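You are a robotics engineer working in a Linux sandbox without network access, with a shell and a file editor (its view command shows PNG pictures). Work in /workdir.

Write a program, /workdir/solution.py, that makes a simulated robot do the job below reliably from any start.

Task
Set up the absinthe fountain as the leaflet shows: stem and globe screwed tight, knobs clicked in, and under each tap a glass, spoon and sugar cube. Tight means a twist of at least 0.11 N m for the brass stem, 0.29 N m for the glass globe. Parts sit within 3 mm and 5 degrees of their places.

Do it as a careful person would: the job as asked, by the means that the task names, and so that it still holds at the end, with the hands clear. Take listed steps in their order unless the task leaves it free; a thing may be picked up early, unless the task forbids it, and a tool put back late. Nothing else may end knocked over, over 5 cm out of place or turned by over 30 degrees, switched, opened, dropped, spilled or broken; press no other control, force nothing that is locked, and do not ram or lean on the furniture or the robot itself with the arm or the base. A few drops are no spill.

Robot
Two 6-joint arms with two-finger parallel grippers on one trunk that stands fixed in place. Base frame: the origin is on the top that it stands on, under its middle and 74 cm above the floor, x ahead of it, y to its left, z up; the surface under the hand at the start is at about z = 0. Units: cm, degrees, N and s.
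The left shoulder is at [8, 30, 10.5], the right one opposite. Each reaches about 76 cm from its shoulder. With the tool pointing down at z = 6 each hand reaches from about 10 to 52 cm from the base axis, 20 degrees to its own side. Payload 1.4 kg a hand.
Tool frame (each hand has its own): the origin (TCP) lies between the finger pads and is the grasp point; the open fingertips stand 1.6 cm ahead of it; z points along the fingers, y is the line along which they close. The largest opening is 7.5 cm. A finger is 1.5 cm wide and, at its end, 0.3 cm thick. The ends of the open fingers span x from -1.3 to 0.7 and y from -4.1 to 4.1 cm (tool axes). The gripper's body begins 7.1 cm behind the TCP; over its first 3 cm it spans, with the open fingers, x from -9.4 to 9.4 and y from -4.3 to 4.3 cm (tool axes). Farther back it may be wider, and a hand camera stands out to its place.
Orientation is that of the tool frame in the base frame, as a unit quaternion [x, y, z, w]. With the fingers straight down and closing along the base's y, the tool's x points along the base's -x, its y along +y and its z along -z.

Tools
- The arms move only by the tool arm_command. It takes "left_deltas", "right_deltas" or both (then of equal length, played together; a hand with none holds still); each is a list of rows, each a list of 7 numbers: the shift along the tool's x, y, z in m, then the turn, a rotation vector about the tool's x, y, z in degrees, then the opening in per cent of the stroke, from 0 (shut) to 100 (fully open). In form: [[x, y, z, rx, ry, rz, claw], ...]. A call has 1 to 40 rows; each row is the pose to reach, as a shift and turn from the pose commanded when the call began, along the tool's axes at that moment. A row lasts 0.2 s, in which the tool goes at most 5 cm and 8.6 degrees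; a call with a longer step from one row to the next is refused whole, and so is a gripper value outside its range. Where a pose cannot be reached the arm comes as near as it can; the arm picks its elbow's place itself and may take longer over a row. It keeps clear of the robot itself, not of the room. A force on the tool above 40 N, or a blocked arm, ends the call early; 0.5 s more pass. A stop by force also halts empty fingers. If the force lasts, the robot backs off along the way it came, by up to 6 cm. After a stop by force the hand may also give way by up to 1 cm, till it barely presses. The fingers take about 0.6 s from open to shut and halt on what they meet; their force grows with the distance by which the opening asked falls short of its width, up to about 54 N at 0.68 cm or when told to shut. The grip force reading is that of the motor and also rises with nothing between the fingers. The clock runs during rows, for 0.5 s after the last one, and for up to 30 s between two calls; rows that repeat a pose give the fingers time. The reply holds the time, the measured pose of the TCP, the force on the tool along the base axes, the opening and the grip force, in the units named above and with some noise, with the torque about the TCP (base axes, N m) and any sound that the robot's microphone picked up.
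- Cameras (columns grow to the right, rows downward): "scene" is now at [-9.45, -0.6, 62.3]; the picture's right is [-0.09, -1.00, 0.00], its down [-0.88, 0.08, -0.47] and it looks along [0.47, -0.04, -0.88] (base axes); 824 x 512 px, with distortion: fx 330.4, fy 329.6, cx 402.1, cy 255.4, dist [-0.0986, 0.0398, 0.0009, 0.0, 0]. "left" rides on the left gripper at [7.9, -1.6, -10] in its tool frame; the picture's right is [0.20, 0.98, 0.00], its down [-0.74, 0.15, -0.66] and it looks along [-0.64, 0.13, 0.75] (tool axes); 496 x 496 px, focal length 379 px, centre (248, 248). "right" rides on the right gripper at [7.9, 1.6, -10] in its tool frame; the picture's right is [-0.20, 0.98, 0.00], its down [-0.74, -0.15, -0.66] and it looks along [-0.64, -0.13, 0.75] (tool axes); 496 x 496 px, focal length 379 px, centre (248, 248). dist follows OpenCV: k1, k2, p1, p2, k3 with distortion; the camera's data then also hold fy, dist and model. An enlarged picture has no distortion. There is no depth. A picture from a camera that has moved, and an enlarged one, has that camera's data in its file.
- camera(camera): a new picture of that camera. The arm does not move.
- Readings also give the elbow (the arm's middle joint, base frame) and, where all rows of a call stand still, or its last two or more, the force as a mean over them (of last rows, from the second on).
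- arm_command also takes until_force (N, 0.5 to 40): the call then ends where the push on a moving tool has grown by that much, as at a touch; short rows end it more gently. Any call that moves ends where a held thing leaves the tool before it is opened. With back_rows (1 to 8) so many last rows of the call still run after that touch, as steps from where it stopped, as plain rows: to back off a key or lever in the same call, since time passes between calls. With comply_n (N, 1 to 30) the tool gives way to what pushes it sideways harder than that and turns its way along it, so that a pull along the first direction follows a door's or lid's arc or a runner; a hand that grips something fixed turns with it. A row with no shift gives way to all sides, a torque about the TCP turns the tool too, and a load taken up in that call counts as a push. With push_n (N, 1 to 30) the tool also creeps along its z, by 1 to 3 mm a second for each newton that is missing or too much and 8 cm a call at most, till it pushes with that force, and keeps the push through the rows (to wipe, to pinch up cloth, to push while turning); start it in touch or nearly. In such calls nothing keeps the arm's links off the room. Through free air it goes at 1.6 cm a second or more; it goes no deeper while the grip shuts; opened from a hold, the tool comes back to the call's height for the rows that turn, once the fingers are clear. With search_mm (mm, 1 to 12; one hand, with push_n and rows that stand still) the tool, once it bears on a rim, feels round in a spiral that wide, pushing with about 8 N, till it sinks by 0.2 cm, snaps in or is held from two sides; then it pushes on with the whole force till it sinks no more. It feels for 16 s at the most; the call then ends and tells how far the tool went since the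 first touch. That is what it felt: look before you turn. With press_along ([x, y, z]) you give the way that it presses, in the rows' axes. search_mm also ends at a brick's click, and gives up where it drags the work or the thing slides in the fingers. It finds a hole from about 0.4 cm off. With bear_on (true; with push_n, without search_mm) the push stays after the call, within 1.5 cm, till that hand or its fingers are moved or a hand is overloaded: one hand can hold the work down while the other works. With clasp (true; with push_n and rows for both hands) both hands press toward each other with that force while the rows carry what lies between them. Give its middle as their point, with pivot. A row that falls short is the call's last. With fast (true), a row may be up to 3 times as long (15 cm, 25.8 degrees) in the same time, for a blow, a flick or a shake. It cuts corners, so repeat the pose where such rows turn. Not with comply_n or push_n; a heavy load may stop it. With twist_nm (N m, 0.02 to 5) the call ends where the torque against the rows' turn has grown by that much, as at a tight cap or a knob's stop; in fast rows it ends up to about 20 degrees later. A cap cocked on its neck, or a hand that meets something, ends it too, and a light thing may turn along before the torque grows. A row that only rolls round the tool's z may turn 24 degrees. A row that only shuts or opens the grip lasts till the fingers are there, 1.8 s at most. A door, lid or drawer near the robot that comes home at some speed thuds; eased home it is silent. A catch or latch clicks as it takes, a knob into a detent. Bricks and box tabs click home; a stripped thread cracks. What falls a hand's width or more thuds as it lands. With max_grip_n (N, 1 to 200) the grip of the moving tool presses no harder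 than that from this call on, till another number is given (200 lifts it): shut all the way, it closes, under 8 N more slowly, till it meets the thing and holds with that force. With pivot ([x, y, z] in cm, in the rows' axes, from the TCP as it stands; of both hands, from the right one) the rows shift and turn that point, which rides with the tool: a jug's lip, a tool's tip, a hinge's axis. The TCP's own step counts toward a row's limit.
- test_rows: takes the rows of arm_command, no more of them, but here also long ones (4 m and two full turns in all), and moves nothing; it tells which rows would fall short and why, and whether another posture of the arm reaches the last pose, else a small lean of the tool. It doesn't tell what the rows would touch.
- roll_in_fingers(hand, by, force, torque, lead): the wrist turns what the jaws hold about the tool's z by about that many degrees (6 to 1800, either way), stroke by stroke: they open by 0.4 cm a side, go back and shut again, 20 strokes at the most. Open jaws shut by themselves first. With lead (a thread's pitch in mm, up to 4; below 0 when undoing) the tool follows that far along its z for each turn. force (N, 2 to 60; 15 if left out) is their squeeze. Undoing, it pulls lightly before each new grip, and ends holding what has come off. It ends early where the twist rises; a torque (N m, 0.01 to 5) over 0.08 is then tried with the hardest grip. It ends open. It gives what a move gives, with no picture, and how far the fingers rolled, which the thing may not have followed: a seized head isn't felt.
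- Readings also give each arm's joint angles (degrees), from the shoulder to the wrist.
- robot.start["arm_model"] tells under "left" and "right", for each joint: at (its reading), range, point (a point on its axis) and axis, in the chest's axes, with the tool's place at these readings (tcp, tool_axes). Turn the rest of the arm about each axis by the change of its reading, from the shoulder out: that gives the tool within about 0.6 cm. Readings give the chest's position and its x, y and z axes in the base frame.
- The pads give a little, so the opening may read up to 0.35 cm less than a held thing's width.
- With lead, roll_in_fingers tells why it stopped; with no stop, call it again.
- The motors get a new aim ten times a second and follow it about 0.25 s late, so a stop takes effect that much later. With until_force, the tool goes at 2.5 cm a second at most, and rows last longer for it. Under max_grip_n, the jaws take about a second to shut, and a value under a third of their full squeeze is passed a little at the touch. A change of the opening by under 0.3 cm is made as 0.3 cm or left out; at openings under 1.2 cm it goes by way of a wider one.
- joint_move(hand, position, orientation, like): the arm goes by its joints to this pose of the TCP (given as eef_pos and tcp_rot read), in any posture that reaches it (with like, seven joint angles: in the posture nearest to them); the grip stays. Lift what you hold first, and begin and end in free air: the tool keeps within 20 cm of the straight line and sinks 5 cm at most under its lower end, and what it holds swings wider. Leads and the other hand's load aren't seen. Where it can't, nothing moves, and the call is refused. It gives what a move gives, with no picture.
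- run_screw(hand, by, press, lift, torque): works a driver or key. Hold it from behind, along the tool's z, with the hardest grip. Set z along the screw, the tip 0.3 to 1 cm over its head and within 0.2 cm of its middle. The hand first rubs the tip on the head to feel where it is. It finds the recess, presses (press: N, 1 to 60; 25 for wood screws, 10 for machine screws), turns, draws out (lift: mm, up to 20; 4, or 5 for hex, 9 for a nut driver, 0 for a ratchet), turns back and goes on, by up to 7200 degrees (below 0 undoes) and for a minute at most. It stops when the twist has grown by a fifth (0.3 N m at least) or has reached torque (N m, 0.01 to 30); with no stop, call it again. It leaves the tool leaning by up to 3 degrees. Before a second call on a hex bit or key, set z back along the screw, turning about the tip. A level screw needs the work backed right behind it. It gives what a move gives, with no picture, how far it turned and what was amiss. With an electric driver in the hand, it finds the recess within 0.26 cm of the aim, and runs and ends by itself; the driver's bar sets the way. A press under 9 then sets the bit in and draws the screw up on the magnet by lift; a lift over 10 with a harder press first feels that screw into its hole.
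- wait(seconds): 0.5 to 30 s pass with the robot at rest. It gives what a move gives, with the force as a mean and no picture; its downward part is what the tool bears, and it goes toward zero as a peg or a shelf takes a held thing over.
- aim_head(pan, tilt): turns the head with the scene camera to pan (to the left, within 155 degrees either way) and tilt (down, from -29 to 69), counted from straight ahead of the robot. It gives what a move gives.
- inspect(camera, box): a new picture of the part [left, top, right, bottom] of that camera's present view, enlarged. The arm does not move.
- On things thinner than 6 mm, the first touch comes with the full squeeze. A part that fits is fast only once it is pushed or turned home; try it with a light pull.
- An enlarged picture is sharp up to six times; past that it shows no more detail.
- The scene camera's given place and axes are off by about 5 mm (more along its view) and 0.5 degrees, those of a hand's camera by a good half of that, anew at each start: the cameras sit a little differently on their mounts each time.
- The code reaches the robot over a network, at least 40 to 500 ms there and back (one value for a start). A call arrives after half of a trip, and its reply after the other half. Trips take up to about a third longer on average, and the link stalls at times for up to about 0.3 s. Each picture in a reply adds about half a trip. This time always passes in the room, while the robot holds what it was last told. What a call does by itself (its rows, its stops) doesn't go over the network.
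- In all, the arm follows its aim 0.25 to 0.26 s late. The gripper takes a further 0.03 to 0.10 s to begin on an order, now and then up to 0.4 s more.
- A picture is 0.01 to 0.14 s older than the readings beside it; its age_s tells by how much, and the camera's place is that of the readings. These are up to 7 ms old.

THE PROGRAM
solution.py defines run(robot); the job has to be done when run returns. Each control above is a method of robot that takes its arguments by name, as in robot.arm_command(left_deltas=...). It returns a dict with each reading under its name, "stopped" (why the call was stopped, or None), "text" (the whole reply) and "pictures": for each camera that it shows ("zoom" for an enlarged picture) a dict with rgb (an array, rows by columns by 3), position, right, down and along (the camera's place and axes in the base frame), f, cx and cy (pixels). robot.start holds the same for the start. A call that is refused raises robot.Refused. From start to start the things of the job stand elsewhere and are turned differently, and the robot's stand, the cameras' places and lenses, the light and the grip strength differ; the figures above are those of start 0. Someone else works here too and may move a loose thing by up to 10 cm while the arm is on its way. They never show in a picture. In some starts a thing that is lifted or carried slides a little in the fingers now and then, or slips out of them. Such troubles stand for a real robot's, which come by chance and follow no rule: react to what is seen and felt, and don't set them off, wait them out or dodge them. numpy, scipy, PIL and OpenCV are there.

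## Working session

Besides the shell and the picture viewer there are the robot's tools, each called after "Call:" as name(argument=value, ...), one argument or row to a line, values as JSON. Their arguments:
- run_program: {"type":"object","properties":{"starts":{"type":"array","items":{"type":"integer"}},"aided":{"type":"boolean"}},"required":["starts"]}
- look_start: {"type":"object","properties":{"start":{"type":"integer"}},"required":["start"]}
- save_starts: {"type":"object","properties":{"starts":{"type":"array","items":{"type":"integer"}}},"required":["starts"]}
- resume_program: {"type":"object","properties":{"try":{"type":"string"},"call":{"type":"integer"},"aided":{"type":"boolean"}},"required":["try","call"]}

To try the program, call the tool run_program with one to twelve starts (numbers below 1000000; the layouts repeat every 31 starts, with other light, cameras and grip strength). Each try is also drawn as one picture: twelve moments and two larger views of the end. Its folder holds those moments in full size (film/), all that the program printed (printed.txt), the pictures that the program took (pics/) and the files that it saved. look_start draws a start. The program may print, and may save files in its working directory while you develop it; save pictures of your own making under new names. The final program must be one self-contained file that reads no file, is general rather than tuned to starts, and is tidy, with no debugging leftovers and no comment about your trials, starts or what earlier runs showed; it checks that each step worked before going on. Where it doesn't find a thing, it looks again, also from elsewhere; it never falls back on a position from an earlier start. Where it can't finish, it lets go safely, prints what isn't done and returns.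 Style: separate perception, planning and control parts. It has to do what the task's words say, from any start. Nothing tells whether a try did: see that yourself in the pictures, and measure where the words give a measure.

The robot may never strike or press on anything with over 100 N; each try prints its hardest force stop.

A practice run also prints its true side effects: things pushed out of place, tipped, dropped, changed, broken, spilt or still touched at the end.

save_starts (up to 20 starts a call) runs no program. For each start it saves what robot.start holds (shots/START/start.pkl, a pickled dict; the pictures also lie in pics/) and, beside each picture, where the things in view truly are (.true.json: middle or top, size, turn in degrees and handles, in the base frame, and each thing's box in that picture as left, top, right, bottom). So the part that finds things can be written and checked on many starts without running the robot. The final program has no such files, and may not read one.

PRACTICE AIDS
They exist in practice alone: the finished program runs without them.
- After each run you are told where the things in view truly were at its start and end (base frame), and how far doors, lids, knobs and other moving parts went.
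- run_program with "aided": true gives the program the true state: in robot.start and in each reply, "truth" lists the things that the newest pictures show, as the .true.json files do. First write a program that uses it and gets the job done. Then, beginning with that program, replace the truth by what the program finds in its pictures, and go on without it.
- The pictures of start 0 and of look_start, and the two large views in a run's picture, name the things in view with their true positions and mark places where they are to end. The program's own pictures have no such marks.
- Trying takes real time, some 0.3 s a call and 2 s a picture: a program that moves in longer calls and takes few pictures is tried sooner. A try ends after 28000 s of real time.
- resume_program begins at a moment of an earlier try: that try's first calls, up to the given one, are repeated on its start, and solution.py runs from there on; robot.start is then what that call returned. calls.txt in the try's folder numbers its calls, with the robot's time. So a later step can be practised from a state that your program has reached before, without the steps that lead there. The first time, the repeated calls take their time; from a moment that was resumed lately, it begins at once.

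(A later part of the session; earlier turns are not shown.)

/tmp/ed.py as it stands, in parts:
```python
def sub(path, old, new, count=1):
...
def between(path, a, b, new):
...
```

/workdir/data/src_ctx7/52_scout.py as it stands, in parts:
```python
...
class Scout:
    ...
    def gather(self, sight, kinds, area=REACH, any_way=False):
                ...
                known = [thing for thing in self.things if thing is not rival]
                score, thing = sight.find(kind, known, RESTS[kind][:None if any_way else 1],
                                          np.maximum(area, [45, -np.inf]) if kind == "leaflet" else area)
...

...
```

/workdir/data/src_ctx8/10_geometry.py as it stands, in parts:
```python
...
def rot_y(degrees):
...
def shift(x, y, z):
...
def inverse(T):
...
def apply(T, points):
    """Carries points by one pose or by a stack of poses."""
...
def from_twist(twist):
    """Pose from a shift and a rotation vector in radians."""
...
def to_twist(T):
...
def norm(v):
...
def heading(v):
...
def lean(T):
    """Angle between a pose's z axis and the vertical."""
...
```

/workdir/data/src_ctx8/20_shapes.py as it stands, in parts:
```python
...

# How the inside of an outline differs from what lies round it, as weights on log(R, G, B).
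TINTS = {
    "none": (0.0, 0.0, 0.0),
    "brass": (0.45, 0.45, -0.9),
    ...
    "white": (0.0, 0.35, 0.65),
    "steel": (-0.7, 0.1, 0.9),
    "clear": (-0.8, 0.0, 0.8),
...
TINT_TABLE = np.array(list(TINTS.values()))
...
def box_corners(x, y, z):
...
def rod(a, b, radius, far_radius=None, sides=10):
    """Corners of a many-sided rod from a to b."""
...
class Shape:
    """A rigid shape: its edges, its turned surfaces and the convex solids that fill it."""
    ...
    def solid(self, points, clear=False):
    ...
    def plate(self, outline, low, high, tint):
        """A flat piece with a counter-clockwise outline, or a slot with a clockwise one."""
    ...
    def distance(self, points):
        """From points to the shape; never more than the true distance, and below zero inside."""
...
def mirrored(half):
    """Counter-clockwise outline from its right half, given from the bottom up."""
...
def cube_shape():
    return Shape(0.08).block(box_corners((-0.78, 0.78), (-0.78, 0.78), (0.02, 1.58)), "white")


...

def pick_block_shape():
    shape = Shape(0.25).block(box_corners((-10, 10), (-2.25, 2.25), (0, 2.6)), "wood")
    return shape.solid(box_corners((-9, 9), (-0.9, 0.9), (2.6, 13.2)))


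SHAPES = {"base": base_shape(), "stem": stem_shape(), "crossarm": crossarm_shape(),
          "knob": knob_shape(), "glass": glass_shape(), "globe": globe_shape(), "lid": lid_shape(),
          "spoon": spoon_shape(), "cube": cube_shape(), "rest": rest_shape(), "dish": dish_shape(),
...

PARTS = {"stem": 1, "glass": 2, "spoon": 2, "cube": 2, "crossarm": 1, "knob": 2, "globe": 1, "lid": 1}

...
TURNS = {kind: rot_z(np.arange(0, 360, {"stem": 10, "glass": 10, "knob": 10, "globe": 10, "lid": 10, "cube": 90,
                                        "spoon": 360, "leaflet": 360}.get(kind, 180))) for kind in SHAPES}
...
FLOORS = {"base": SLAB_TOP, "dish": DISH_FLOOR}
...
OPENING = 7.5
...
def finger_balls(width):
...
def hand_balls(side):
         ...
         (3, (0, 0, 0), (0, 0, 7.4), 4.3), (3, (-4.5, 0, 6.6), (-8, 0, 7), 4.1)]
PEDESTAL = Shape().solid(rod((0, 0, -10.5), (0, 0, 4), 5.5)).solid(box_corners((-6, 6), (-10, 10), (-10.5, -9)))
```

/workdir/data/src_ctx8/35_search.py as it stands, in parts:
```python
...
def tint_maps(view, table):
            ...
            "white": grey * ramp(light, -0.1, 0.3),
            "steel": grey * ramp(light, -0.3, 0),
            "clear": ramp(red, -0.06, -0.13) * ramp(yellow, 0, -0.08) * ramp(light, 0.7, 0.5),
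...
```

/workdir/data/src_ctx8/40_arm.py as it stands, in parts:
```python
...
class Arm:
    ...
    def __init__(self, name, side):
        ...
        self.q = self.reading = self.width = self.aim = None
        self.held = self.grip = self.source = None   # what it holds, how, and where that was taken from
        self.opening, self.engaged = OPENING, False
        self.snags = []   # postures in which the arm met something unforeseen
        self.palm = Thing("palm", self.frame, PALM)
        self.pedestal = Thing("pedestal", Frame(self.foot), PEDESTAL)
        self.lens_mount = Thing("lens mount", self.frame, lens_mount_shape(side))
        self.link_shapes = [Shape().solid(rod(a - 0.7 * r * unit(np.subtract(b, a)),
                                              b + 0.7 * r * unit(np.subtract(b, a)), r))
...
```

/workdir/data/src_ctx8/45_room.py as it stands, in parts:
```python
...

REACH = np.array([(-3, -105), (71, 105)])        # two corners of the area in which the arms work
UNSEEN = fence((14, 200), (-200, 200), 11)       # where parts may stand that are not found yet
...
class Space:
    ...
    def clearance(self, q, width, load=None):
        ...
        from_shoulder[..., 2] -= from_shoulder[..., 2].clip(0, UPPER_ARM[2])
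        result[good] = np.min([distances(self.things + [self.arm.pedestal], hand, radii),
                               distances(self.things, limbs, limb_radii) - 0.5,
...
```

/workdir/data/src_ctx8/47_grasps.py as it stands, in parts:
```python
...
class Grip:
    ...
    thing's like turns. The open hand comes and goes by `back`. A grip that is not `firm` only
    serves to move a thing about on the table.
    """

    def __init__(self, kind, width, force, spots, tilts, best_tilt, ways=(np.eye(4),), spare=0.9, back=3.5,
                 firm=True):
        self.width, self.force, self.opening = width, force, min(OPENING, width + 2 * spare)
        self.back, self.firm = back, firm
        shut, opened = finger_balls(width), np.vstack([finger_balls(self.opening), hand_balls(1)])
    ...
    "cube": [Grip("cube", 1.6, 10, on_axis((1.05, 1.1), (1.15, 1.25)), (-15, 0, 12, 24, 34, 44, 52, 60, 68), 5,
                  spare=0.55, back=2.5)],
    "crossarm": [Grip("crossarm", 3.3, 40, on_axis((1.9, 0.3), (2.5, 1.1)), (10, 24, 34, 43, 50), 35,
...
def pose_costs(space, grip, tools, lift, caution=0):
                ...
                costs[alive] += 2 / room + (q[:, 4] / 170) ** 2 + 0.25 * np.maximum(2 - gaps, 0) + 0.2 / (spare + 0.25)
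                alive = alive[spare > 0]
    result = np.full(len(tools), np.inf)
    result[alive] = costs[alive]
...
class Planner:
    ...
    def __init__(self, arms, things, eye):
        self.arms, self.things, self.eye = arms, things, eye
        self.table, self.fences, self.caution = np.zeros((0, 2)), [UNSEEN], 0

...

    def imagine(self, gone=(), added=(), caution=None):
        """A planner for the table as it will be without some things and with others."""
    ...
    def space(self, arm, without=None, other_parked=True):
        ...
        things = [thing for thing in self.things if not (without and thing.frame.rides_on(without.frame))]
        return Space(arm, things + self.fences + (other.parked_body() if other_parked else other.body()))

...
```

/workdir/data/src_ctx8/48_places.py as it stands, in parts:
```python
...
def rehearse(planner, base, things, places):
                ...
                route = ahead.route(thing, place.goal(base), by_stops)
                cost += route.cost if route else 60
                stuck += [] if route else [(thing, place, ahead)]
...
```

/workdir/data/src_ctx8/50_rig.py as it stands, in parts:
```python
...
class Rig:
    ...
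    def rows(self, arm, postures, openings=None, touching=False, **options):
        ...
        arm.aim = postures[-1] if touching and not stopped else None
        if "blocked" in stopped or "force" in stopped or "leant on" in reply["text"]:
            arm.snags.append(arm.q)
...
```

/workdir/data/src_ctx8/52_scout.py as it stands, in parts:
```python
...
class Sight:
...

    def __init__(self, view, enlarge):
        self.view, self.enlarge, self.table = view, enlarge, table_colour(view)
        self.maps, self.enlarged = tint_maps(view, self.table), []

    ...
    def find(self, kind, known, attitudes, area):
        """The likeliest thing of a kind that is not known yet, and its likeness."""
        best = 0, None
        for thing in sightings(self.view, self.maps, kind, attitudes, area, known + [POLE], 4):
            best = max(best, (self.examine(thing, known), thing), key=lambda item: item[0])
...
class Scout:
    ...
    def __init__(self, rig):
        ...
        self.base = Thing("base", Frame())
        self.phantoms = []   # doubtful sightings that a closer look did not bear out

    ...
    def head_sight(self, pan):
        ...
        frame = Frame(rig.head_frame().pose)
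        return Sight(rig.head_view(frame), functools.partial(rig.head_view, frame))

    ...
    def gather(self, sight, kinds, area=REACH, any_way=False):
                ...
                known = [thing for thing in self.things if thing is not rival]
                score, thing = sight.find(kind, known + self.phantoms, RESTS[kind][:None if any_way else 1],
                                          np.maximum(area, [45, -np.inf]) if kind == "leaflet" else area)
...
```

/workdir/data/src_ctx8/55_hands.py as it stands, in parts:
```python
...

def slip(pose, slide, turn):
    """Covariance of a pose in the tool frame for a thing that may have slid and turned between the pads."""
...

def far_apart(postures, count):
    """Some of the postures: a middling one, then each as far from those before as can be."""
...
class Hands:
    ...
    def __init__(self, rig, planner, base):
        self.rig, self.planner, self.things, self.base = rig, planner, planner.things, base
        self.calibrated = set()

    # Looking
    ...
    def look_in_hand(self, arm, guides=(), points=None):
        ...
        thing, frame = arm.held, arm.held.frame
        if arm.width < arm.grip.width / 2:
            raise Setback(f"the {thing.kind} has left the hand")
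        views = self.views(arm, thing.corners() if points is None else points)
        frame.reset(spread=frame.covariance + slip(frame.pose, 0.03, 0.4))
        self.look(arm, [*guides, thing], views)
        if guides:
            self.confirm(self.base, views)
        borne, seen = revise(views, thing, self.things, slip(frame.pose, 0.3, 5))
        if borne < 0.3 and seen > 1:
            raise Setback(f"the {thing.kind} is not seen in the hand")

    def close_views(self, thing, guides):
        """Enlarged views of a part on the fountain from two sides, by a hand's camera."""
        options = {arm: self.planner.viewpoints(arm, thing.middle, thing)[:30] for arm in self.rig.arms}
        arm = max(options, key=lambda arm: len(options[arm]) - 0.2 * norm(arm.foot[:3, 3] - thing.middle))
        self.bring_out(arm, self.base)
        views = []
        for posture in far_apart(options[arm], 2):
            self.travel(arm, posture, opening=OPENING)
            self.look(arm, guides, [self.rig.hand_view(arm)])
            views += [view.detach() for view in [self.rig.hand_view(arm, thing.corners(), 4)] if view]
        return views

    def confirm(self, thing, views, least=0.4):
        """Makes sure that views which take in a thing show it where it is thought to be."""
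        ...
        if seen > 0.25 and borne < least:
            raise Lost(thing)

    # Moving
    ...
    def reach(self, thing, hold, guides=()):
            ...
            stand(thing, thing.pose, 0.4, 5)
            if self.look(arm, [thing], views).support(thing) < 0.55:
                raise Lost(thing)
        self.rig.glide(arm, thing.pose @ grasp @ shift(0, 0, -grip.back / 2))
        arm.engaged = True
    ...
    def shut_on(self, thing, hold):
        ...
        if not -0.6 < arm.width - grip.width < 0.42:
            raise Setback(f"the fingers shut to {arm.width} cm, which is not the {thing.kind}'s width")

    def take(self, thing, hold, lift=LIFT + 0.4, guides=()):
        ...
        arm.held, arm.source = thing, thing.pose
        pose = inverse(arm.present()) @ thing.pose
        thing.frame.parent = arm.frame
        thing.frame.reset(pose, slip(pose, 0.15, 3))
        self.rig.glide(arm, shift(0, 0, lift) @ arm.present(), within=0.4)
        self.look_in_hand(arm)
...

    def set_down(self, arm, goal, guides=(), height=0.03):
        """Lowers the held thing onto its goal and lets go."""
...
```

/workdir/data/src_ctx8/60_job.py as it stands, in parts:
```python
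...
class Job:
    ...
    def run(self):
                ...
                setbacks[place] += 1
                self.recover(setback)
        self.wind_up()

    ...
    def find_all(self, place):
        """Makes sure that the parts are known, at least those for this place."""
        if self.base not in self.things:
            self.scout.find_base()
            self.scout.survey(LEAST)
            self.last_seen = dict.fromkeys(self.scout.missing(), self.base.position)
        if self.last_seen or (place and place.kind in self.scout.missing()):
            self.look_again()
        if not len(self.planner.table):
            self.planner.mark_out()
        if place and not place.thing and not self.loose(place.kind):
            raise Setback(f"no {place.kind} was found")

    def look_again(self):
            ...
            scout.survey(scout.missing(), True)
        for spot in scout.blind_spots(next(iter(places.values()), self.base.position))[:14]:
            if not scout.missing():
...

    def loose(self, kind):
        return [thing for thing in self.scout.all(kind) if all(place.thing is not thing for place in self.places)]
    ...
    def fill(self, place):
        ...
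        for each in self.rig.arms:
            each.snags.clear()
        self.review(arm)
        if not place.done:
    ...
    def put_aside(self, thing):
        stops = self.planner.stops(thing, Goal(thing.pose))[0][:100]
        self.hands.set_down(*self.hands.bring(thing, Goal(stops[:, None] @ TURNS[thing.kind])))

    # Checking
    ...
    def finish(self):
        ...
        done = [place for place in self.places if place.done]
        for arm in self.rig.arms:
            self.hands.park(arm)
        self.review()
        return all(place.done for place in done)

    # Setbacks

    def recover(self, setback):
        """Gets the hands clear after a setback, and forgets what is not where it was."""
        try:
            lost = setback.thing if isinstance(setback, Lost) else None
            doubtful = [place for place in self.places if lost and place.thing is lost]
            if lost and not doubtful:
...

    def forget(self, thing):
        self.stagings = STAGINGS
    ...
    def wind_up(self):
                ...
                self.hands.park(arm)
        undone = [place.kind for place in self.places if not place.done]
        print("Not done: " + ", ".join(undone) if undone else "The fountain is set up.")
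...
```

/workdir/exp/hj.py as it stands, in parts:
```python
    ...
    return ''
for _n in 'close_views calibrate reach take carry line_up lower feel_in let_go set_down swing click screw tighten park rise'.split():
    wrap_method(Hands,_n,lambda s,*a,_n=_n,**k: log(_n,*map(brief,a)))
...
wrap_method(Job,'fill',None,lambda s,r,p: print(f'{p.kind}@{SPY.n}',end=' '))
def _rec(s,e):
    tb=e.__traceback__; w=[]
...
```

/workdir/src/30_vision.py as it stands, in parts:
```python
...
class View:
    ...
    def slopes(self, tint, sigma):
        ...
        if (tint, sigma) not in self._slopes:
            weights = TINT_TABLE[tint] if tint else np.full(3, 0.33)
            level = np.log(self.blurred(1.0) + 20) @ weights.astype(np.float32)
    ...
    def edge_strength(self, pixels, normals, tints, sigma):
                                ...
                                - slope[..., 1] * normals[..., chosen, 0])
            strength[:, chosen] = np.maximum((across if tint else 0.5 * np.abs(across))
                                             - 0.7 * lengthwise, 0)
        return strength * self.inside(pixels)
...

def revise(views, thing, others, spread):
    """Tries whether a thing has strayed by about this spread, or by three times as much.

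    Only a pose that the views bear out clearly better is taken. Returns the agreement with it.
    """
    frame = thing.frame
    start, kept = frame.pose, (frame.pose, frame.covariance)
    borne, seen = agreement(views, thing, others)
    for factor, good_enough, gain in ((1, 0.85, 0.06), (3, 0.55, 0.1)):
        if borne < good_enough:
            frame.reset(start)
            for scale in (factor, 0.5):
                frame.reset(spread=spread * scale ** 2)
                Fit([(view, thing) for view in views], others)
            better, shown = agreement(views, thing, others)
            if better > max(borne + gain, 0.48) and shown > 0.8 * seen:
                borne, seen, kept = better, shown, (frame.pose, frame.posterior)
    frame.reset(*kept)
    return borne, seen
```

```bash
cd /workdir; ls runs/047_start7/ck; ./py - <<'E'
from world import *
J=ck('047_start7','0236x'); a=J.rig.arms[1]; print('q',a.q,'tcp',a.present()[:3,3],a.present()[:3,:3].round(2).tolist(), 'width',a.width)
g=[t for t in J.things if t.kind=='glass']; print([(t.middle,lean(t.pose)) for t in g])
T=a.present(); B=np.vstack([finger_balls(7.5),hand_balls(-1)]); P=apply(T,B[:,:3])
for th in (POLE,a.pedestal):
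    d=th.shape.distance(apply(inverse(th.pose),P))-B[:,3]; i=d.argmin(); print(th.kind,d[i],B[i],P[i])
fr=a.links(a.q); fs=apply(inverse(fr[1]),P); fs[:,2]-=fs[:,2].clip(0,26.4); d=norm(fs)-B[:,3]-4.1; print('upper arm',d.min(),B[d.argmin()])
for l,c,r in LINK_BALLS: p=apply(fr[l],c); d=POLE.shape.distance(p)-r; print('link',l,d.min().round(1),p[d.argmin()])
J=ck('047_start11','0455x'); PL=J.planner
for th in J.loose('knob'):
    print(th.middle,th.pose[:3,2],J.base.position,heading(J.base.pose[:3,0]))
    for g in GRIPS['knob']: why(PL.space(J.rig.arms[1],th),g,th.pose@g.poses,LIFT)
    print([PL.route(th,p.goal(J.base)) is not None for p in J.places if p.kind=='knob'])
E
grep -h -o "the arm would meet[^;]*" runs/*/log.txt | sort | uniq -c; grep -l "would meet" runs/*/log.txt
```

```text
0004.pkl
0163.pkl
0198.pkl
0213x.pkl
0214.pkl
0215x.pkl
0217.pkl
0236x.pkl
0238.pkl
0243x.pkl
0245.pkl
0250x.pkl
0252.pkl
0257x.pkl
0259.pkl
0264x.pkl
0266.pkl
0271x.pkl
q [ 60.12  -7.11 129.45  71.7  -14.01 -44.65] tcp [ 11.94 -17.6    5.86] [[0.23, -0.92, -0.33], [-0.97, -0.21, -0.08], [0.01, 0.34, -0.94]] width 7.5
[(array([32.81, -8.69,  7.14]), 0.09843896213326374), (array([  9.93, -13.94,   2.69]), 87.83293106457322)]
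pole 8.01584056086199 [-8.2  4.  -7.8  1.8] [ 8.96 -9.81 14.49]
pedestal 3.0122383048140886 [  8.7    1.75 -11.3    2.5 ] [ 16.01 -25.5   17.15]
upper arm 3.4037280358236988 [  8.7    1.75 -11.3    2.5 ]
link 1 19.2 [  7.   -28.27  10.5 ]
link 2 12.8 [ 17.28 -10.37  28.66]
link 2 20.6 [  3.9  -30.25  36.7 ]
link 2 17.6 [  6.13 -26.37  40.96]
link 3 12.4 [ 17.28 -10.37  28.66]
link 3 12.4 [18.66 -7.97 21.16]
[ 26.12 -91.81   0.89] [ 0.24  0.97 -0.01] [ 23.34 -50.07  -0.02] -0.1288306155548595
     right (21, 13) room 9.1 [-0.83  0.34  1.  ] [-83.  68.  41.  29. -35.  43.] own -0.83 []
     right (21, 12) room 24.3 [-0.96  1.08  0.46] [-85.  65.  54.  11. -43.  50.] own -0.96 []
     right (8, 13) room 8.1 [-0.97  0.27  0.86] [-83.  69.  40.  29. -35.  43.] own -0.97 []
     right (10, 34) room 31.2 [-0.4   1.6   1.49] [-76.  55.  62.  14. -14.  10.] own -0.40 []
     right (10, 35) room 16.0 [-0.4  -0.33  1.84] [-74.  60.  48.  28.  -6.   6.] own -0.08 [(np.float64(-0.4), 'crossarm')]
     right (10, 33) room 41.8 [-0.7   1.3   0.87] [-78.  53.  72.  -0. -22.  16.] own -0.70 []
     right (1, 27) room 6.3 [-6.78 -4.78 -6.  ] [-86.  74.  37.  20. -67. -39.] own -6.78 []
     right (5, 32) room 9.2 [-7.53 -5.53 -6.9 ] [-86.  73.  43.   9. -69. -33.] own -7.53 []
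     right (3, 29) room 7.7 [-8.01 -6.01 -7.49] [-86.  72.  47.   1. -70. -29.] own -8.01 []
[False, False]
[  6.13 -57.46   0.87] [ 1.    0.05 -0.01] [ 23.34 -50.07  -0.02] -0.1288306155548595
     right (24, 18) room 27.1 [0.45 1.99 3.13] [-108.   14.  120.   54.  -18.   68.] own 0.45 []
     right (25, 18) room 22.6 [0.4  2.06 2.9 ] [-114.   23.  116.   58.  -29.   59.] own 0.40 []
     right (22, 18) room 29.2 [0.26 1.02 1.95] [-93.   5. 122.  52.   7.  85.] own 0.49 [(np.float64(0.3), 'spoon')]
     right (3, 0) room 16.4 [0.46 1.68 2.13] [-106.   -0.  133.   44.  -14.  102.] own 0.46 []
     right (2, 0) room 20.0 [0.31 2.31 3.21] [-101.   21.  108.   61.  -10.   45.] own 0.46 [(np.float64(0.3), 'spoon')]
     right (9, 0) room 31.4 [0.23 1.56 2.61] [-103.   -2.  134.   37.  -36.  -72.] own 0.23 []
     right (3, 1) room 28.1 [0.53 1.08 1.05] [-89.  15. 112.  53.   1.  -2.] own 0.53 []
     right (5, 4) room 26.0 [0.52 1.05 1.02] [-89.  16. 110.  55.   1.  -2.] own 0.52 []
     right (1, 35) room 22.8 [0.5  1.02 0.97] [-89.  19. 107.  59.   1.  -2.] own 0.50 []
[True, True]
     12 the arm would meet the robot's body
runs/047_start7/log.txt
```

View /workdir/runs/047_start11/fits/0453.jpg

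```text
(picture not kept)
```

```bash
cd /workdir; ./py - <<'E'
from ed import *
# shapes
sub('20_shapes.py','''# How the inside of an outline differs from what lies round it, as weights on log(R, G, B).
''','''# How the inside of an outline differs from what lies round it, as weights on log(R, G, B).
# Without weights it may be lighter or darker.
''')
sub('20_shapes.py','''    "steel": (-0.7''','''    "sugar": (0.0, 0.0, 0.0),
    "steel": (-0.7''')
sub('20_shapes.py','(0.02, 1.58)), "white")','(0.02, 1.58)), "sugar")')
between('20_shapes.py','def pick_block_shape():','SHAPES = {','''def pick_block_shape():
    """Only its top stands out from the table."""
    shape = Shape(0.25).plate(mirrored([(10, -2.25), (10, 2.25)]), 2.5, 2.6, "wood")
    return shape.solid(box_corners((-10, 10), (-2.25, 2.25), (2.5, 2.6)))


''')
sub('20_shapes.py','''PARTS = {"stem": 1''','''# What is kept clear of round things that are larger than their outlines.
BULK = {"pick block": Shape().solid(box_corners((-10.3, 10.3), (-2.5, 2.5), (0, 2.6)))
        .solid(box_corners((-9, 9), (-1.2, 1.2), (2.6, 13.2)))}

PARTS = {"stem": 1''')
sub('20_shapes.py','rod((0, 0, -10.5), (0, 0, 4), 5.5))','rod((0, 0, -10.5), (0, 0, 4), 5.5))')
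# vision
sub('30_vision.py','weights = TINT_TABLE[tint] if tint else np.full(3, 0.33)','weights = TINT_TABLE[tint] if TINT_TABLE[tint].any() else np.full(3, 0.33)')
sub('30_vision.py','''            strength[:, chosen] = np.maximum((across if tint else 0.5 * np.abs(across))
                                             - 0.7 * lengthwise, 0)''','''            across = across if TINT_TABLE[tint].any() else 0.5 * np.abs(across)
            strength[:, chosen] = np.maximum(across - 0.7 * lengthwise, 0)''')
between('30_vision.py','def revise(',None,'''def revise(views, thing, others, spread):
    """Tries whether a thing has strayed by about this spread, or by three times as much.

    The farther off a pose is, the better the views must bear it out. Returns the agreement in the end.
    """
    frame = thing.frame
    start, kept = frame.pose, (frame.pose, frame.covariance)
    borne, seen = agreement(views, thing, others)
    merit = borne
    for factor, good_enough in ((1, 0.85), (3, 0.55)):
        if borne < good_enough:
            frame.reset(start)
            for scale in (factor, 0.5):
                frame.reset(spread=spread * scale ** 2)
                Fit([(view, thing) for view in views], others)
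            better, shown = agreement(views, thing, others)
            move = to_twist(inverse(start) @ frame.pose)
            doubt = 0.04 + 0.04 * math.sqrt(move @ np.linalg.solve(spread, move))
            if better - doubt > merit and better > 0.48 and shown > 0.8 * seen:
                merit, borne, seen, kept = better - doubt, better, shown, (frame.pose, frame.posterior)
    frame.reset(*kept)
    return borne, seen
''')
sub('35_search.py','''            "steel": grey''','''            "sugar": grey * ramp(light, -0.1, 0.3),
            "steel": grey''')
# arm
sub('40_arm.py','''        self.held = self.grip = self.source = None   # what it holds, how, and where that was taken from
''','''        self.held = self.grip = self.source = None   # what it holds, how, and where that was taken from
        self.seat = None                             # the held thing's pose in the hand, and its covariance
''')
sub('40_arm.py','''        self.snags = []   # postures in which the arm met something unforeseen
''','''        self.snags, self.mishaps = [], []            # postures in which it met something, or anything went wrong
''')
sub('40_arm.py','''        self.pedestal = Thing("pedestal", Frame(self.foot), PEDESTAL)
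''','''        self.pedestal = Thing("pedestal", Frame(self.foot), PEDESTAL)
        self.guard = Thing("guard", Frame(self.foot), GUARD)
''')
sub('20_shapes.py','''PEDESTAL = ''','''GUARD = Shape().solid(rod((0, 0, -4), (0, 0, 5), 8.5, sides=16))   # the robot keeps its hands out of this
PEDESTAL = ''')
sub('45_room.py','distances(self.things + [self.arm.pedestal], hand, radii)','distances(self.things + [self.arm.pedestal, self.arm.guard], hand, radii)')
sub('45_room.py','''REACH = np.array''','''def flank(y):
    """Room for whatever may stand on the table beside the job: low things in front, a leaflet behind."""
    profile = (14, -10), (14, 14), (66, 28), (200, 28), (200, -10)
    return Thing("fence", Frame(), Shape().solid([(x, side, z) for x, z in profile for side in y]))


REACH = np.array''')
# grasps
sub('47_grasps.py','''    serves to move a thing about on the table.
''','''    serves to move a thing about on the table. In a `flat` one the pads square the thing up.
''')
sub('47_grasps.py','firm=True):','firm=True, flat=False):')
sub('47_grasps.py','self.back, self.firm = back, firm','self.back, self.firm, self.flat = back, firm, flat')
sub('47_grasps.py','spare=0.55, back=2.5)],','spare=0.55, back=2.5, flat=True)],')
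sub('47_grasps.py','''                alive = alive[spare > 0]
''','''                costs[alive] += sum(2 * np.exp(-(norm((q - bad) * EFFORT) / 7) ** 2) for bad in space.arm.mishaps)
                alive = alive[spare > 0]
''')
between('47_grasps.py','        self.table, self.fences, self.caution = ','    def imagine(','''        self.spots, self.table = np.zeros((0, 2)), np.zeros((0, 2))
        self.fences, self.caution = [UNSEEN], 0

    def mark_out(self):
        """Takes the table to lie between the parts seen so far, and keeps the arms from going far beyond them."""
        self.spots = np.vstack([self.spots] + [t.corners()[:, :2] for t in self.things if t.kind in PARTS | FLOORS])
        sides = ConvexHull(self.spots).equations
        grid = np.array(list(itertools.product(np.arange(14, 52, 4.0), np.arange(*REACH[:, 1], 4.0))))
        self.table = grid[(grid @ sides[:, :2].T + sides[:, 2]).max(1) < 1]
        right, left = self.spots[:, 1].min(), self.spots[:, 1].max()
        known = [right, left] + [thing.position[1] for thing in self.things if thing.kind in BULK]
        self.fences = [fence((REACH[1, 0], 200), (-200, 200)), fence((-200, -28), (-200, 200)),
                       fence((-200, 200), (-200, min(right - 30, -62))), fence((-200, 200), (max(left + 30, 62), 200)),
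                       flank((-200, min(known) - 10)), flank((max(known) + 10, 200))]

''')
sub('47_grasps.py','''        return Space(arm, things + self.fences''','''        things += [Thing(thing.kind, thing.frame, BULK[thing.kind]) for thing in things if thing.kind in BULK]
        return Space(arm, things + self.fences''')
sub('48_places.py','cost += route.cost if route else 60','cost += route.cost if route else 60 + 10 * (thing is ordered[0])')
# rig
sub('50_rig.py','''        if "blocked" in stopped or''','''        if "left the tool" in stopped and arm.held:
            raise Lost(arm.held)
        if "blocked" in stopped or''')
# hands
between('55_hands.py','def slip(','def far_apart(','''def slip(arm, down, across, turn):
    """Covariance of the held thing's pose if it may have slid between the pads, down and across, and turned."""
    up, play = arm.present()[2, :3], 0.04 if arm.grip.flat else 0.3
    pads = inverse(arm.held.frame.pose) @ rot_y(math.degrees(math.atan2(up[0], up[2])))
    return scatter((across, play * down, down, play * turn, turn, play * turn), pads)


''')
sub('55_hands.py','''        self.calibrated = set()
''','''        self.calibrated, self.vouched = set(), set()   # arms; things that were found again in the same place
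''')
between('55_hands.py','        if arm.width < arm.grip.width / 2:','    def close_views(','''        if arm.width < arm.grip.width / 2:
            raise Lost(thing)
        views = self.views(arm, thing.corners() if points is None else points)
        frame.reset(arm.seat[0], arm.seat[1] + slip(arm, 0.08, 0.04, 1.2))
        self.look(arm, [*guides, thing], views)
        if guides:
            self.confirm(self.base, views)
        fitted = frame.pose
        borne, seen = revise(views, thing, self.things, slip(arm, 0.3, 0.15, 5))
        if frame.pose is not fitted or not guides:
            arm.seat = frame.pose, frame.covariance
        if borne < 0.3 and seen > 1:
            raise Setback(f"the {thing.kind} is not seen in the hand")

    def measure(self, arm, thing):
        """Measures a thing on the table from close by, from two sides. Returns whether it is borne out."""
        supports = []
        stand(thing, thing.pose, 2, 8)
        for posture in far_apart(self.planner.viewpoints(arm, thing.middle, thing)[:15], 2):
            self.travel(arm, posture, opening=OPENING)
            supports.append(self.look(arm, [thing], self.views(arm, thing.corners())).support(thing))
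        return max(supports, default=1) > 0.55

''')
sub('55_hands.py','''            if self.look(arm, [thing], views).support(thing) < 0.55:
                raise Lost(thing)
''','''            if self.look(arm, [thing], views).support(thing) < 0.55 and thing not in self.vouched:
                raise Lost(thing)
            self.vouched.discard(thing)
''')
sub('55_hands.py','''            raise Setback(f"the fingers shut to {arm.width} cm, which is not the {thing.kind}'s width")
''','''            raise Lost(thing)
''')
sub('55_hands.py','''        pose = inverse(arm.present()) @ thing.pose
        thing.frame.parent = arm.frame
        thing.frame.reset(pose, slip(pose, 0.15, 3))
''','''        skew = 0 if hold.grip.flat else 1
        miss = to_twist(inverse(arm.present()) @ thing.pose @ hold.grasp) * [1, 0, 1, skew, 1, skew]
        thing.frame.parent = arm.frame
        thing.frame.reset(from_twist(miss) @ inverse(hold.grasp))
        arm.seat = thing.frame.pose, slip(arm, 0.13, 0.13, 3)
''')
sub('55_hands.py','''    def set_down(self''','''    def abandon(self, arm):
        """Lowers the held thing onto whatever is under it, and lets go."""
        q = arm.solve(shift(0, 0, -np.arange(0, 40, 0.3)) @ arm.present())
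        load = apply(arm.held.frame.pose, arm.held.shape.skin)
        free = np.append(self.planner.space(arm, arm.held, False).clearance(q, arm.width, load) > 0.1, False).argmin()
        if free > 1:
            self.rig.follow(arm, [q[:free]], 0.3)
        self.let_go(arm)

    def set_down(self''')
# scout
sub('52_scout.py','''    def __init__(self, view, enlarge):
        self.view, self.enlarge, self.table = view, enlarge, table_colour(view)
''','''    def __init__(self, view, enlarge, phantoms=()):
        self.view, self.enlarge, self.phantoms = view, enlarge, list(phantoms)
        self.table = table_colour(view)
''')
sub('52_scout.py','''        best = 0, None
        for thing in sightings''','''        best, known = (0, None), known + self.phantoms
        for thing in sightings''')
sub('52_scout.py','functools.partial(rig.head_view, frame))','functools.partial(rig.head_view, frame), self.phantoms)')
sub('52_scout.py','sight.find(kind, known + self.phantoms, ','sight.find(kind, known, ')
sub('52_scout.py','# doubtful sightings that a closer look did not bear out','# doubtful sightings by the head that a closer look did not bear out')
# job
sub('60_job.py','''                self.recover(setback)
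''','''                self.recover(setback, setbacks[place] % 2 == 0)
''')
between('60_job.py','        if self.base not in self.things:','        if place and not place.thing and not self.loose','''        if self.base not in self.things:
            self.scout.find_base()
            self.scout.survey(LEAST)
            self.last_seen = dict.fromkeys(self.scout.missing(), self.base.position)
            if not self.last_seen:
                self.planner.mark_out()
        if self.last_seen or (place and place.kind in self.scout.missing()):
            self.look_again()
            self.planner.mark_out()
''')
between('60_job.py','        for spot in scout.blind_spots(','    def loose(','''        spots = [*places.values(), *scout.blind_spots(next(iter(places.values()), self.base.position))[:14]]
        for spot in itertools.takewhile(lambda _: scout.missing(), spots):
            self.look_down(spot)
        if scout.missing():
            scout.phantoms.clear()
        hands.vouched = {thing for kind, spot in places.items() for thing in scout.all(kind)
                         if norm(thing.middle - spot) < 0.8}

    def look_down(self, spot):
        """Looks for missing parts round a spot with a hand's camera, and measures what it finds."""
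        scout, hands, known = self.scout, self.hands, list(self.things)
        arm = min(self.rig.arms, key=lambda arm: norm(arm.foot[:3, 3] - spot))
        hands.bring_out(arm, self.base)
        for posture in self.planner.viewpoints(arm, spot)[:1]:
            hands.travel(arm, posture, opening=OPENING)
            scout.gather(scout.hand_sight(arm), scout.missing(), around(spot, 22), True)
        for thing in [thing for thing in self.things if thing not in known and thing.kind in PARTS]:
            if not hands.measure(arm, thing):
                scout.strike_off(thing)

''')
sub('60_job.py','''            each.snags.clear()
''','''            each.snags, each.mishaps = [], []
''')
sub('60_job.py','''        self.hands.set_down(*self.hands.bring(thing, Goal(stops[:, None] @ TURNS[thing.kind])))
''','''        self.hands.set_down(*self.hands.bring(thing, Goal(stops[:, None] @ TURNS[thing.kind])))
''')
between('60_job.py','    def recover(','    def forget(','''    def recover(self, setback, afresh):
        """Gets the hands clear after a setback, forgets what is not where it was, and looks for harm done.

        To begin afresh, what is held is put down.
        """
        hands, lost = self.hands, setback.thing if isinstance(setback, Lost) else None
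        doubtful = [place for place in self.places if lost and place.thing is lost]
        jolted = any(arm.snags or arm.held for arm in self.rig.arms)
        try:
            for arm in self.rig.arms:
                arm.mishaps.append(arm.q)
                if arm.held and (arm.held is lost or arm.width < arm.grip.width / 2):
                    self.forget(arm.held)
                    arm.held = None
            if lost in self.things and not doubtful:
                self.forget(lost)
            for arm in self.rig.arms:
                self.rig.relax(arm)
                if arm.held:
                    hands.rise(arm, 3)
                    hands.look_in_hand(arm)
                    if afresh:
                        self.put_aside(arm.held)
                elif arm.engaged:
                    hands.let_go(arm)
                elif arm.snags and norm(arm.q - PARKED) > 8:
                    hands.rise(arm, 3)
            for place in doubtful:
                self.examine(place)
            if jolted and self.base in self.things and not any(arm.held for arm in self.rig.arms):
                self.review()
        except Setback as further:
            print(f"Setback: {further}")

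''')
between('60_job.py','''        for arm in self.rig.arms:
            with contextlib.suppress(Setback):''','        undone = ','''        for arm in self.rig.arms:
            with contextlib.suppress(Setback):
                if arm.held:
                    self.put_aside(arm.held)
            with contextlib.suppress(Setback):
                if arm.held:
                    self.hands.abandon(arm)
                elif arm.engaged:
                    self.hands.let_go(arm)
            with contextlib.suppress(Setback):
                self.hands.park(arm)
''')
E
sed -i 's/def _rec(s,e):/def _rec(s,e,*a):/; s/close_views calibrate/measure abandon close_views calibrate/' exp/hj.py
cat exp/rv2.py | head -30; time ./py exp/feas4.py 0
```

```text
import pickle,numpy as np,collections,itertools
R=sum((pickle.load(open(f'data/rv{i}.pkl','rb')) for i in (0,1)),[])
def tot(a): s=sum(x[1] for x in a); return sum(x[0]*x[1] for x in a)/max(s,1e-6),s
def decide(r,floor,g1,g2,second):
    e,(b,s)=r['st'][0][0],tot(r['st'][0][1])
    for i,good,g in ((1,.85,g1),(3,.55,g2)):
        if b<good:
            e2,a=r['st'][i+second]; b2,s2=tot(a)
            if b2>max(b+g,floor) and s2>.8*s: e,b,s=e2,b2,s2
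    return e,b
print(len(R))
for floor,(g1,g2),second in itertools.product((.62,.5,.4),((.1,.15),(.06,.1),(.03,.06)),(0,1)):
    c=collections.Counter()
    for r in R:
        e,b=decide(r,floor,g1,g2,second); c[r['kind']]+=e>.2; c['k%s'%r['k']]+=e>.2
    print(floor,g1,second,sum(v for k,v in c.items() if k[:2] in('k0','k1','k2')),dict(sorted(c.items())))
print('none',sum(r['st'][0][0]>.2 for r in R),'oracle',sum(min(s[0] for s in r['st'])>.2 for r in R),collections.Counter(r['kind'] for r in R))
for kind in sorted({r['kind'] for r in R}):
    d=np.array([decide(r,.4,.06,.1,1) for r in R if r['kind']==kind]); print(kind,'good',np.percentile(d[d[:,0]<.2,1],[1,10,50]).round(2),'bad',np.sort(d[d[:,0]>.25,1]).round(2))
 0 23s ste:rl/100 gla:l gla:r spo:r spo:r cub:r cub:r cro:r kno:r kno:r glo:l/100 lid:l 29.7s
 1 14s ste:r/100 gla:l gla:r spo:r spo:r cub:r cub:r cro:r kno:l kno:r glo:l/80 lid:l 19.8s
 2 7s ste:l/100 gla:l gla:l spo:l spo:l cub:l cub:l cro:l kno:r kno:l glo:l/90 lid:l 13.2s
 3 7s ste:r/100 gla:r gla:l spo:r spo:r cub:r cub:r cro:r kno:l kno:r glo:l/90 lid:l 13.6s
 4 20s ste:r/90 gla:r gla:l spo:r spo:rl cub:r cub:l cro:r kno:r kno:ll glo:l/80 lid:r 37.6s
 5 10s ste:r/100 gla:r gla:l spo:l spo:l cub:l cub:l cro:l kno:r kno:r glo:l/80 lid:l 15.4s
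 6 33s ste:l/100 gla:r gla:l spo:l spo:l cub:l cub:l cro:l kno:l kno:r glo:l/80 lid:l 39.1s
 7 27s ste:rr/100 gla:l gla:r spo:r spo:r cub:rr cub:rr cro:r kno:Rl kno:lr glo:l/80 lid:r 58.0s
 8 17s ste:r/90 gla:r gla:l spo:rl spo:r cub:l cub:l cro:r kno:l kno:Rr glo:l/90 lid:l 35.6s
 9 6s ste:rr/80 gla:r gla:r spo:r spo:l cub:l cub:l cro:r kno:r kno:r glo:r/60 lid:l 12.5s
10 9s ste:lr/100 gla:l gla:r spo:r spo:r cub:l cub:l cro:r kno:r kno:r glo:r/90 lid:l 17.0s
11 STAGE knob:R 23s ste:r/100 gla:r gla:r spo:r spo:r cub:r cub:r cro:r kno:r kno:r glo:r/60 lid:r 26.4s
12 7s ste:r/100 gla:l gla:r spo:r spo:r cub:r cub:r cro:r kno:r kno:r glo:r/80 lid:l 14.5s
13 33s ste:r/90 gla:l gla:l spo:l spo:l cub:l cub:l cro:r kno:r kno:Lr/grip glo:lr/70 lid:lr 58.5s
14 STAGE knob:!!! 27s ste:l/100 gla:l gla:l spo:r spo:r cub:l cub:l cro:r kno:rr kno:!!! glo:l/100 lid:r 42.8s
15 20s ste:r/100 gla:l gla:r spo:r spo:r cub:l cub:r cro:r kno:r kno:Rr glo:r/90 lid:r 37.6s
real	7m52.413s
user	11m50.881s
sys	0m2.148s
```

```bash
cd /workdir && wc -l src/*.py && ls exp | head -100 && cat build.py
```

```text
    18 src/00_head.py
    99 src/10_geometry.py
   404 src/20_shapes.py
   374 src/30_vision.py
   163 src/35_search.py
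   159 src/40_arm.py
   152 src/45_room.py
   291 src/47_grasps.py
   128 src/48_places.py
   211 src/50_rig.py
   154 src/52_scout.py
   370 src/55_hands.py
   306 src/60_job.py
    87 src/kin0.py
  2916 total
c1.py
c2.py
c3.py
c4.py
c5.py
c6.py
cb.py
cb2.py
cb3.py
d1.py
d2.py
e1.py
e10.py
e11.py
e12.py
e13.py
e14.py
e15.py
e16.py
e17.py
e18.py
e19.py
e2.py
e3.py
e4.py
e5.py
e6.py
e7.py
e8.py
e9.py
ed.py
f1.py
f2.py
f3.py
f4.py
f5.py
f6.py
feas1.py
feas2.py
feas3.py
feas4.py
g1.py
g2.py
g3.py
h1.py
harness.py
hj.py
m1.py
m2.py
m3.py
ov.py
rev.py
rv.py
rv2.py
shapefit.py
smp.py
sv.py
sw.py
v2.py
v3.py
v4.py
v5.py
w1.py
w2.py
why.py
world.py
"""build.py [extra files]: solution.py = sources (+ development extras)"""
import glob,sys
open('/workdir/solution.py','w').write(''.join(open(f).read() for f in sorted(glob.glob('/workdir/src/[0-9]*.py'))+sys.argv[1:]))
```

```bash
cd /workdir && (WHY=1 timeout 500 ./py exp/feas4.py 0 14 2>&1 | tail -40); cat exp/feas4.py
```

```text
   knob [ 15.  -34.4   0.9] -> [ 18.9  -11.44   0.89] base [33.5  4.1  0. ] -91
     left (20, 32) room 14.1 [-0.76  0.72  1.1 ] [-74.  64.  45.  24.  20. -39.] own -0.76 []
     left (7, 32) room 13.0 [-0.91  0.63  1.01] [-74.  65.  44.  24.  20. -39.] own -0.91 []
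     left (20, 31) room 26.1 [-0.92  1.51  0.73] [-72.  62.  56.  11.  28. -46.] own -0.92 []
     right (17, 34) room 17.0 [-0.09  0.65  1.17] [-23.  -4. 139.  63.  12.  37.] own -0.09 []
     right (18, 34) room 16.6 [-0.09 -0.04  0.19] [-14. -15. 144.  61.  18.  43.] own -0.09 []
     right (4, 34) room 17.6 [-0.3   0.57  1.15] [-23.  -4. 139.  63.  12.  37.] own -0.30 []
   goal
     left (23, 90) room 15.1 [0.52 2.52 3.5 ] [ -73.   36.   81.   61.    5. -103.] own 0.52 []
     left (23, 414) room 10.0 [0.52 2.52 3.5 ] [-65.  42.  72.  71.   0.  -5.] own 0.52 []
     left (23, 270) room 5.2 [0.52 2.52 3.5 ] [-71.  48.  62.  76.   1. -11.] own 0.52 []
     right (17, 324) room 23.1 [0.53 2.46 2.38] [ 55.   0. 130.  50.   4. -95.] own 0.53 []
     right (17, 432) room 26.0 [0.53 2.36 2.69] [ -6.   6. 124.  55.   1.  -6.] own 0.53 []
     right (17, 252) room 27.2 [0.53 2.53 3.5 ] [ 72.   8. 121.  54.   3. -48.] own 0.53 []
   knob [ 15.  -34.4   0.9] -> [33.63 11.6  17.25] base [33.5  4.1  0. ] -91
     left (20, 32) room 14.1 [-0.76  0.72  1.1 ] [-74.  64.  45.  24.  20. -39.] own -0.76 []
     left (7, 32) room 13.0 [-0.91  0.63  1.01] [-74.  65.  44.  24.  20. -39.] own -0.91 []
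     left (20, 31) room 26.1 [-0.92  1.51  0.73] [-72.  62.  56.  11.  28. -46.] own -0.92 []
     right (17, 34) room 17.0 [-0.09  0.65  1.17] [-23.  -4. 139.  63.  12.  37.] own -0.09 []
     right (18, 34) room 16.6 [-0.09 -0.04  0.19] [-14. -15. 144.  61.  18.  43.] own -0.09 []
     right (4, 34) room 17.6 [-0.3   0.57  1.15] [-23.  -4. 139.  63.  12.  37.] own -0.30 []
   goal
     left (21, 29) room 8.2 [0.93 2.59 2.75] [-67.  -2. 125.  45. -72. 102.] own 3.50 []
     left (13, 9) room 28.0 [0.92 3.19 3.05] [-49. -17. 113.  42. -37. -33.] own 3.50 []
     left (13, 0) room 7.5 [0.92 3.19 3.05] [-13.  -1.  95.  70.  52.  70.] own 3.50 []
     right (13, 13) room 50.6 [0.91 3.19 3.07] [62. 13. 86. 30. 18. 14.] own 3.50 []
     right (13, 14) room 53.2 [0.91 3.19 2.98] [59. 11. 88. 27.  8.  6.] own 3.50 []
     right (14, 14) room 50.5 [0.9  3.17 2.4 ] [ 59.   6. 100.  12.   9.   5.] own 3.50 []
14 STAGE knob:!!! 30s ste:l/100 gla:l gla:l spo:r spo:r cub:l cub:l cro:r kno:rr kno:!!! glo:l/100 lid:r 45.8s
from world import *
seed=int(sys.argv[1]); rng=np.random.default_rng(seed)
for s in map(int,sys.argv[2:] or range(16)):
    rig=FakeRig(); things=world(s); base=things[0]; out=[]; t0=time.time()
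    for th in things:
        if th.kind=='knob' and seed: th.frame.reset(shift(*th.middle[:2],0)@rot_z(rng.uniform(0,360))@RESTS[th.kind][0])
    PL=Planner(rig.arms,things,np.array([-9,0,62.])); PL.mark_out(); places=leaflet_places()
    def go(th,goal):
        txt=''
        for i in range(5):
            r=PL.route(th,goal)
            if r is None:
                if os.environ.get('WHY'):
                    g=GRIPS[th.kind][0]; print('  ',th.kind,th.middle,'->',goal.pose[:3,3],'base',base.position,round(heading(base.pose[:3,0])))
                    for a in rig.arms: why(PL.space(a,th),g,th.pose@g.poses,LIFT)
                    print('   goal')
                    for a in rig.arms: why(PL.space(a,th),g,goal.poses@g.poses[:,:1],goal.lift)
                return txt+'!!!'
            cost,(arm,grip,grasp),where=r; txt+=arm.name[0] if grip.firm else arm.name[0].upper()
            if where is goal: break
            th.frame.reset(where.pose)
        return txt
    for rnd in range(4):
        n=0
        for th,spot in hemmed_in(PL,base,[t for t in things if t.kind in PARTS],places):
            t=go(th,spot); out.append('STAGE '+th.kind+':'+t)
            if '!' not in t:
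                h=PL.route(th,spot,False).hold; c=PL.goal_costs(PL.space(h.arm,th),h.grip,spot,h.grasp[None])[0]; th.frame.reset(spot.poses[c.argmin()]); n+=1
        if not n: break
    out.append('%.0fs'%(time.time()-t0))
    for p in places:
        while p.thing is None:
            loose=[t for t in things if t.kind==p.kind and all(q.thing is not t for q in places)]
            if not loose: break
            _,th,pl,*_=rehearse(PL,base,loose,[q for q in places if q.kind==p.kind and q.thing is None])
            txt=go(th,pl.goal(base)); pl.seat(th,base)
            if p.kind in SCREWED: h,span=PL.stroke(th); txt+=f'/{span}' if h else '/!!!'
            if p.kind=='knob' and PL.push(th) is None:
                txt+='/!!!'
                if os.environ.get('WHY'):
                    print('  push',th.middle)
                    for a in rig.arms: why(PL.space(a),PUSH,th.pose@PUSH.poses,.5)
            if p.kind=='knob' and PL.push(th) and PL.push(th).grip is not PUSH: txt+='/grip'
            out.append(p.kind[:3]+':'+txt)
        if p.kind=='knob' and p is places[9] and all(PL.hold(q.thing,GRIPS['knob'][0])[1] is None for q in places[8:10] if q.thing): out.append('swing!!!')
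    print('%2d'%s,*out,'%.1fs'%(time.time()-t0),flush=True)
```

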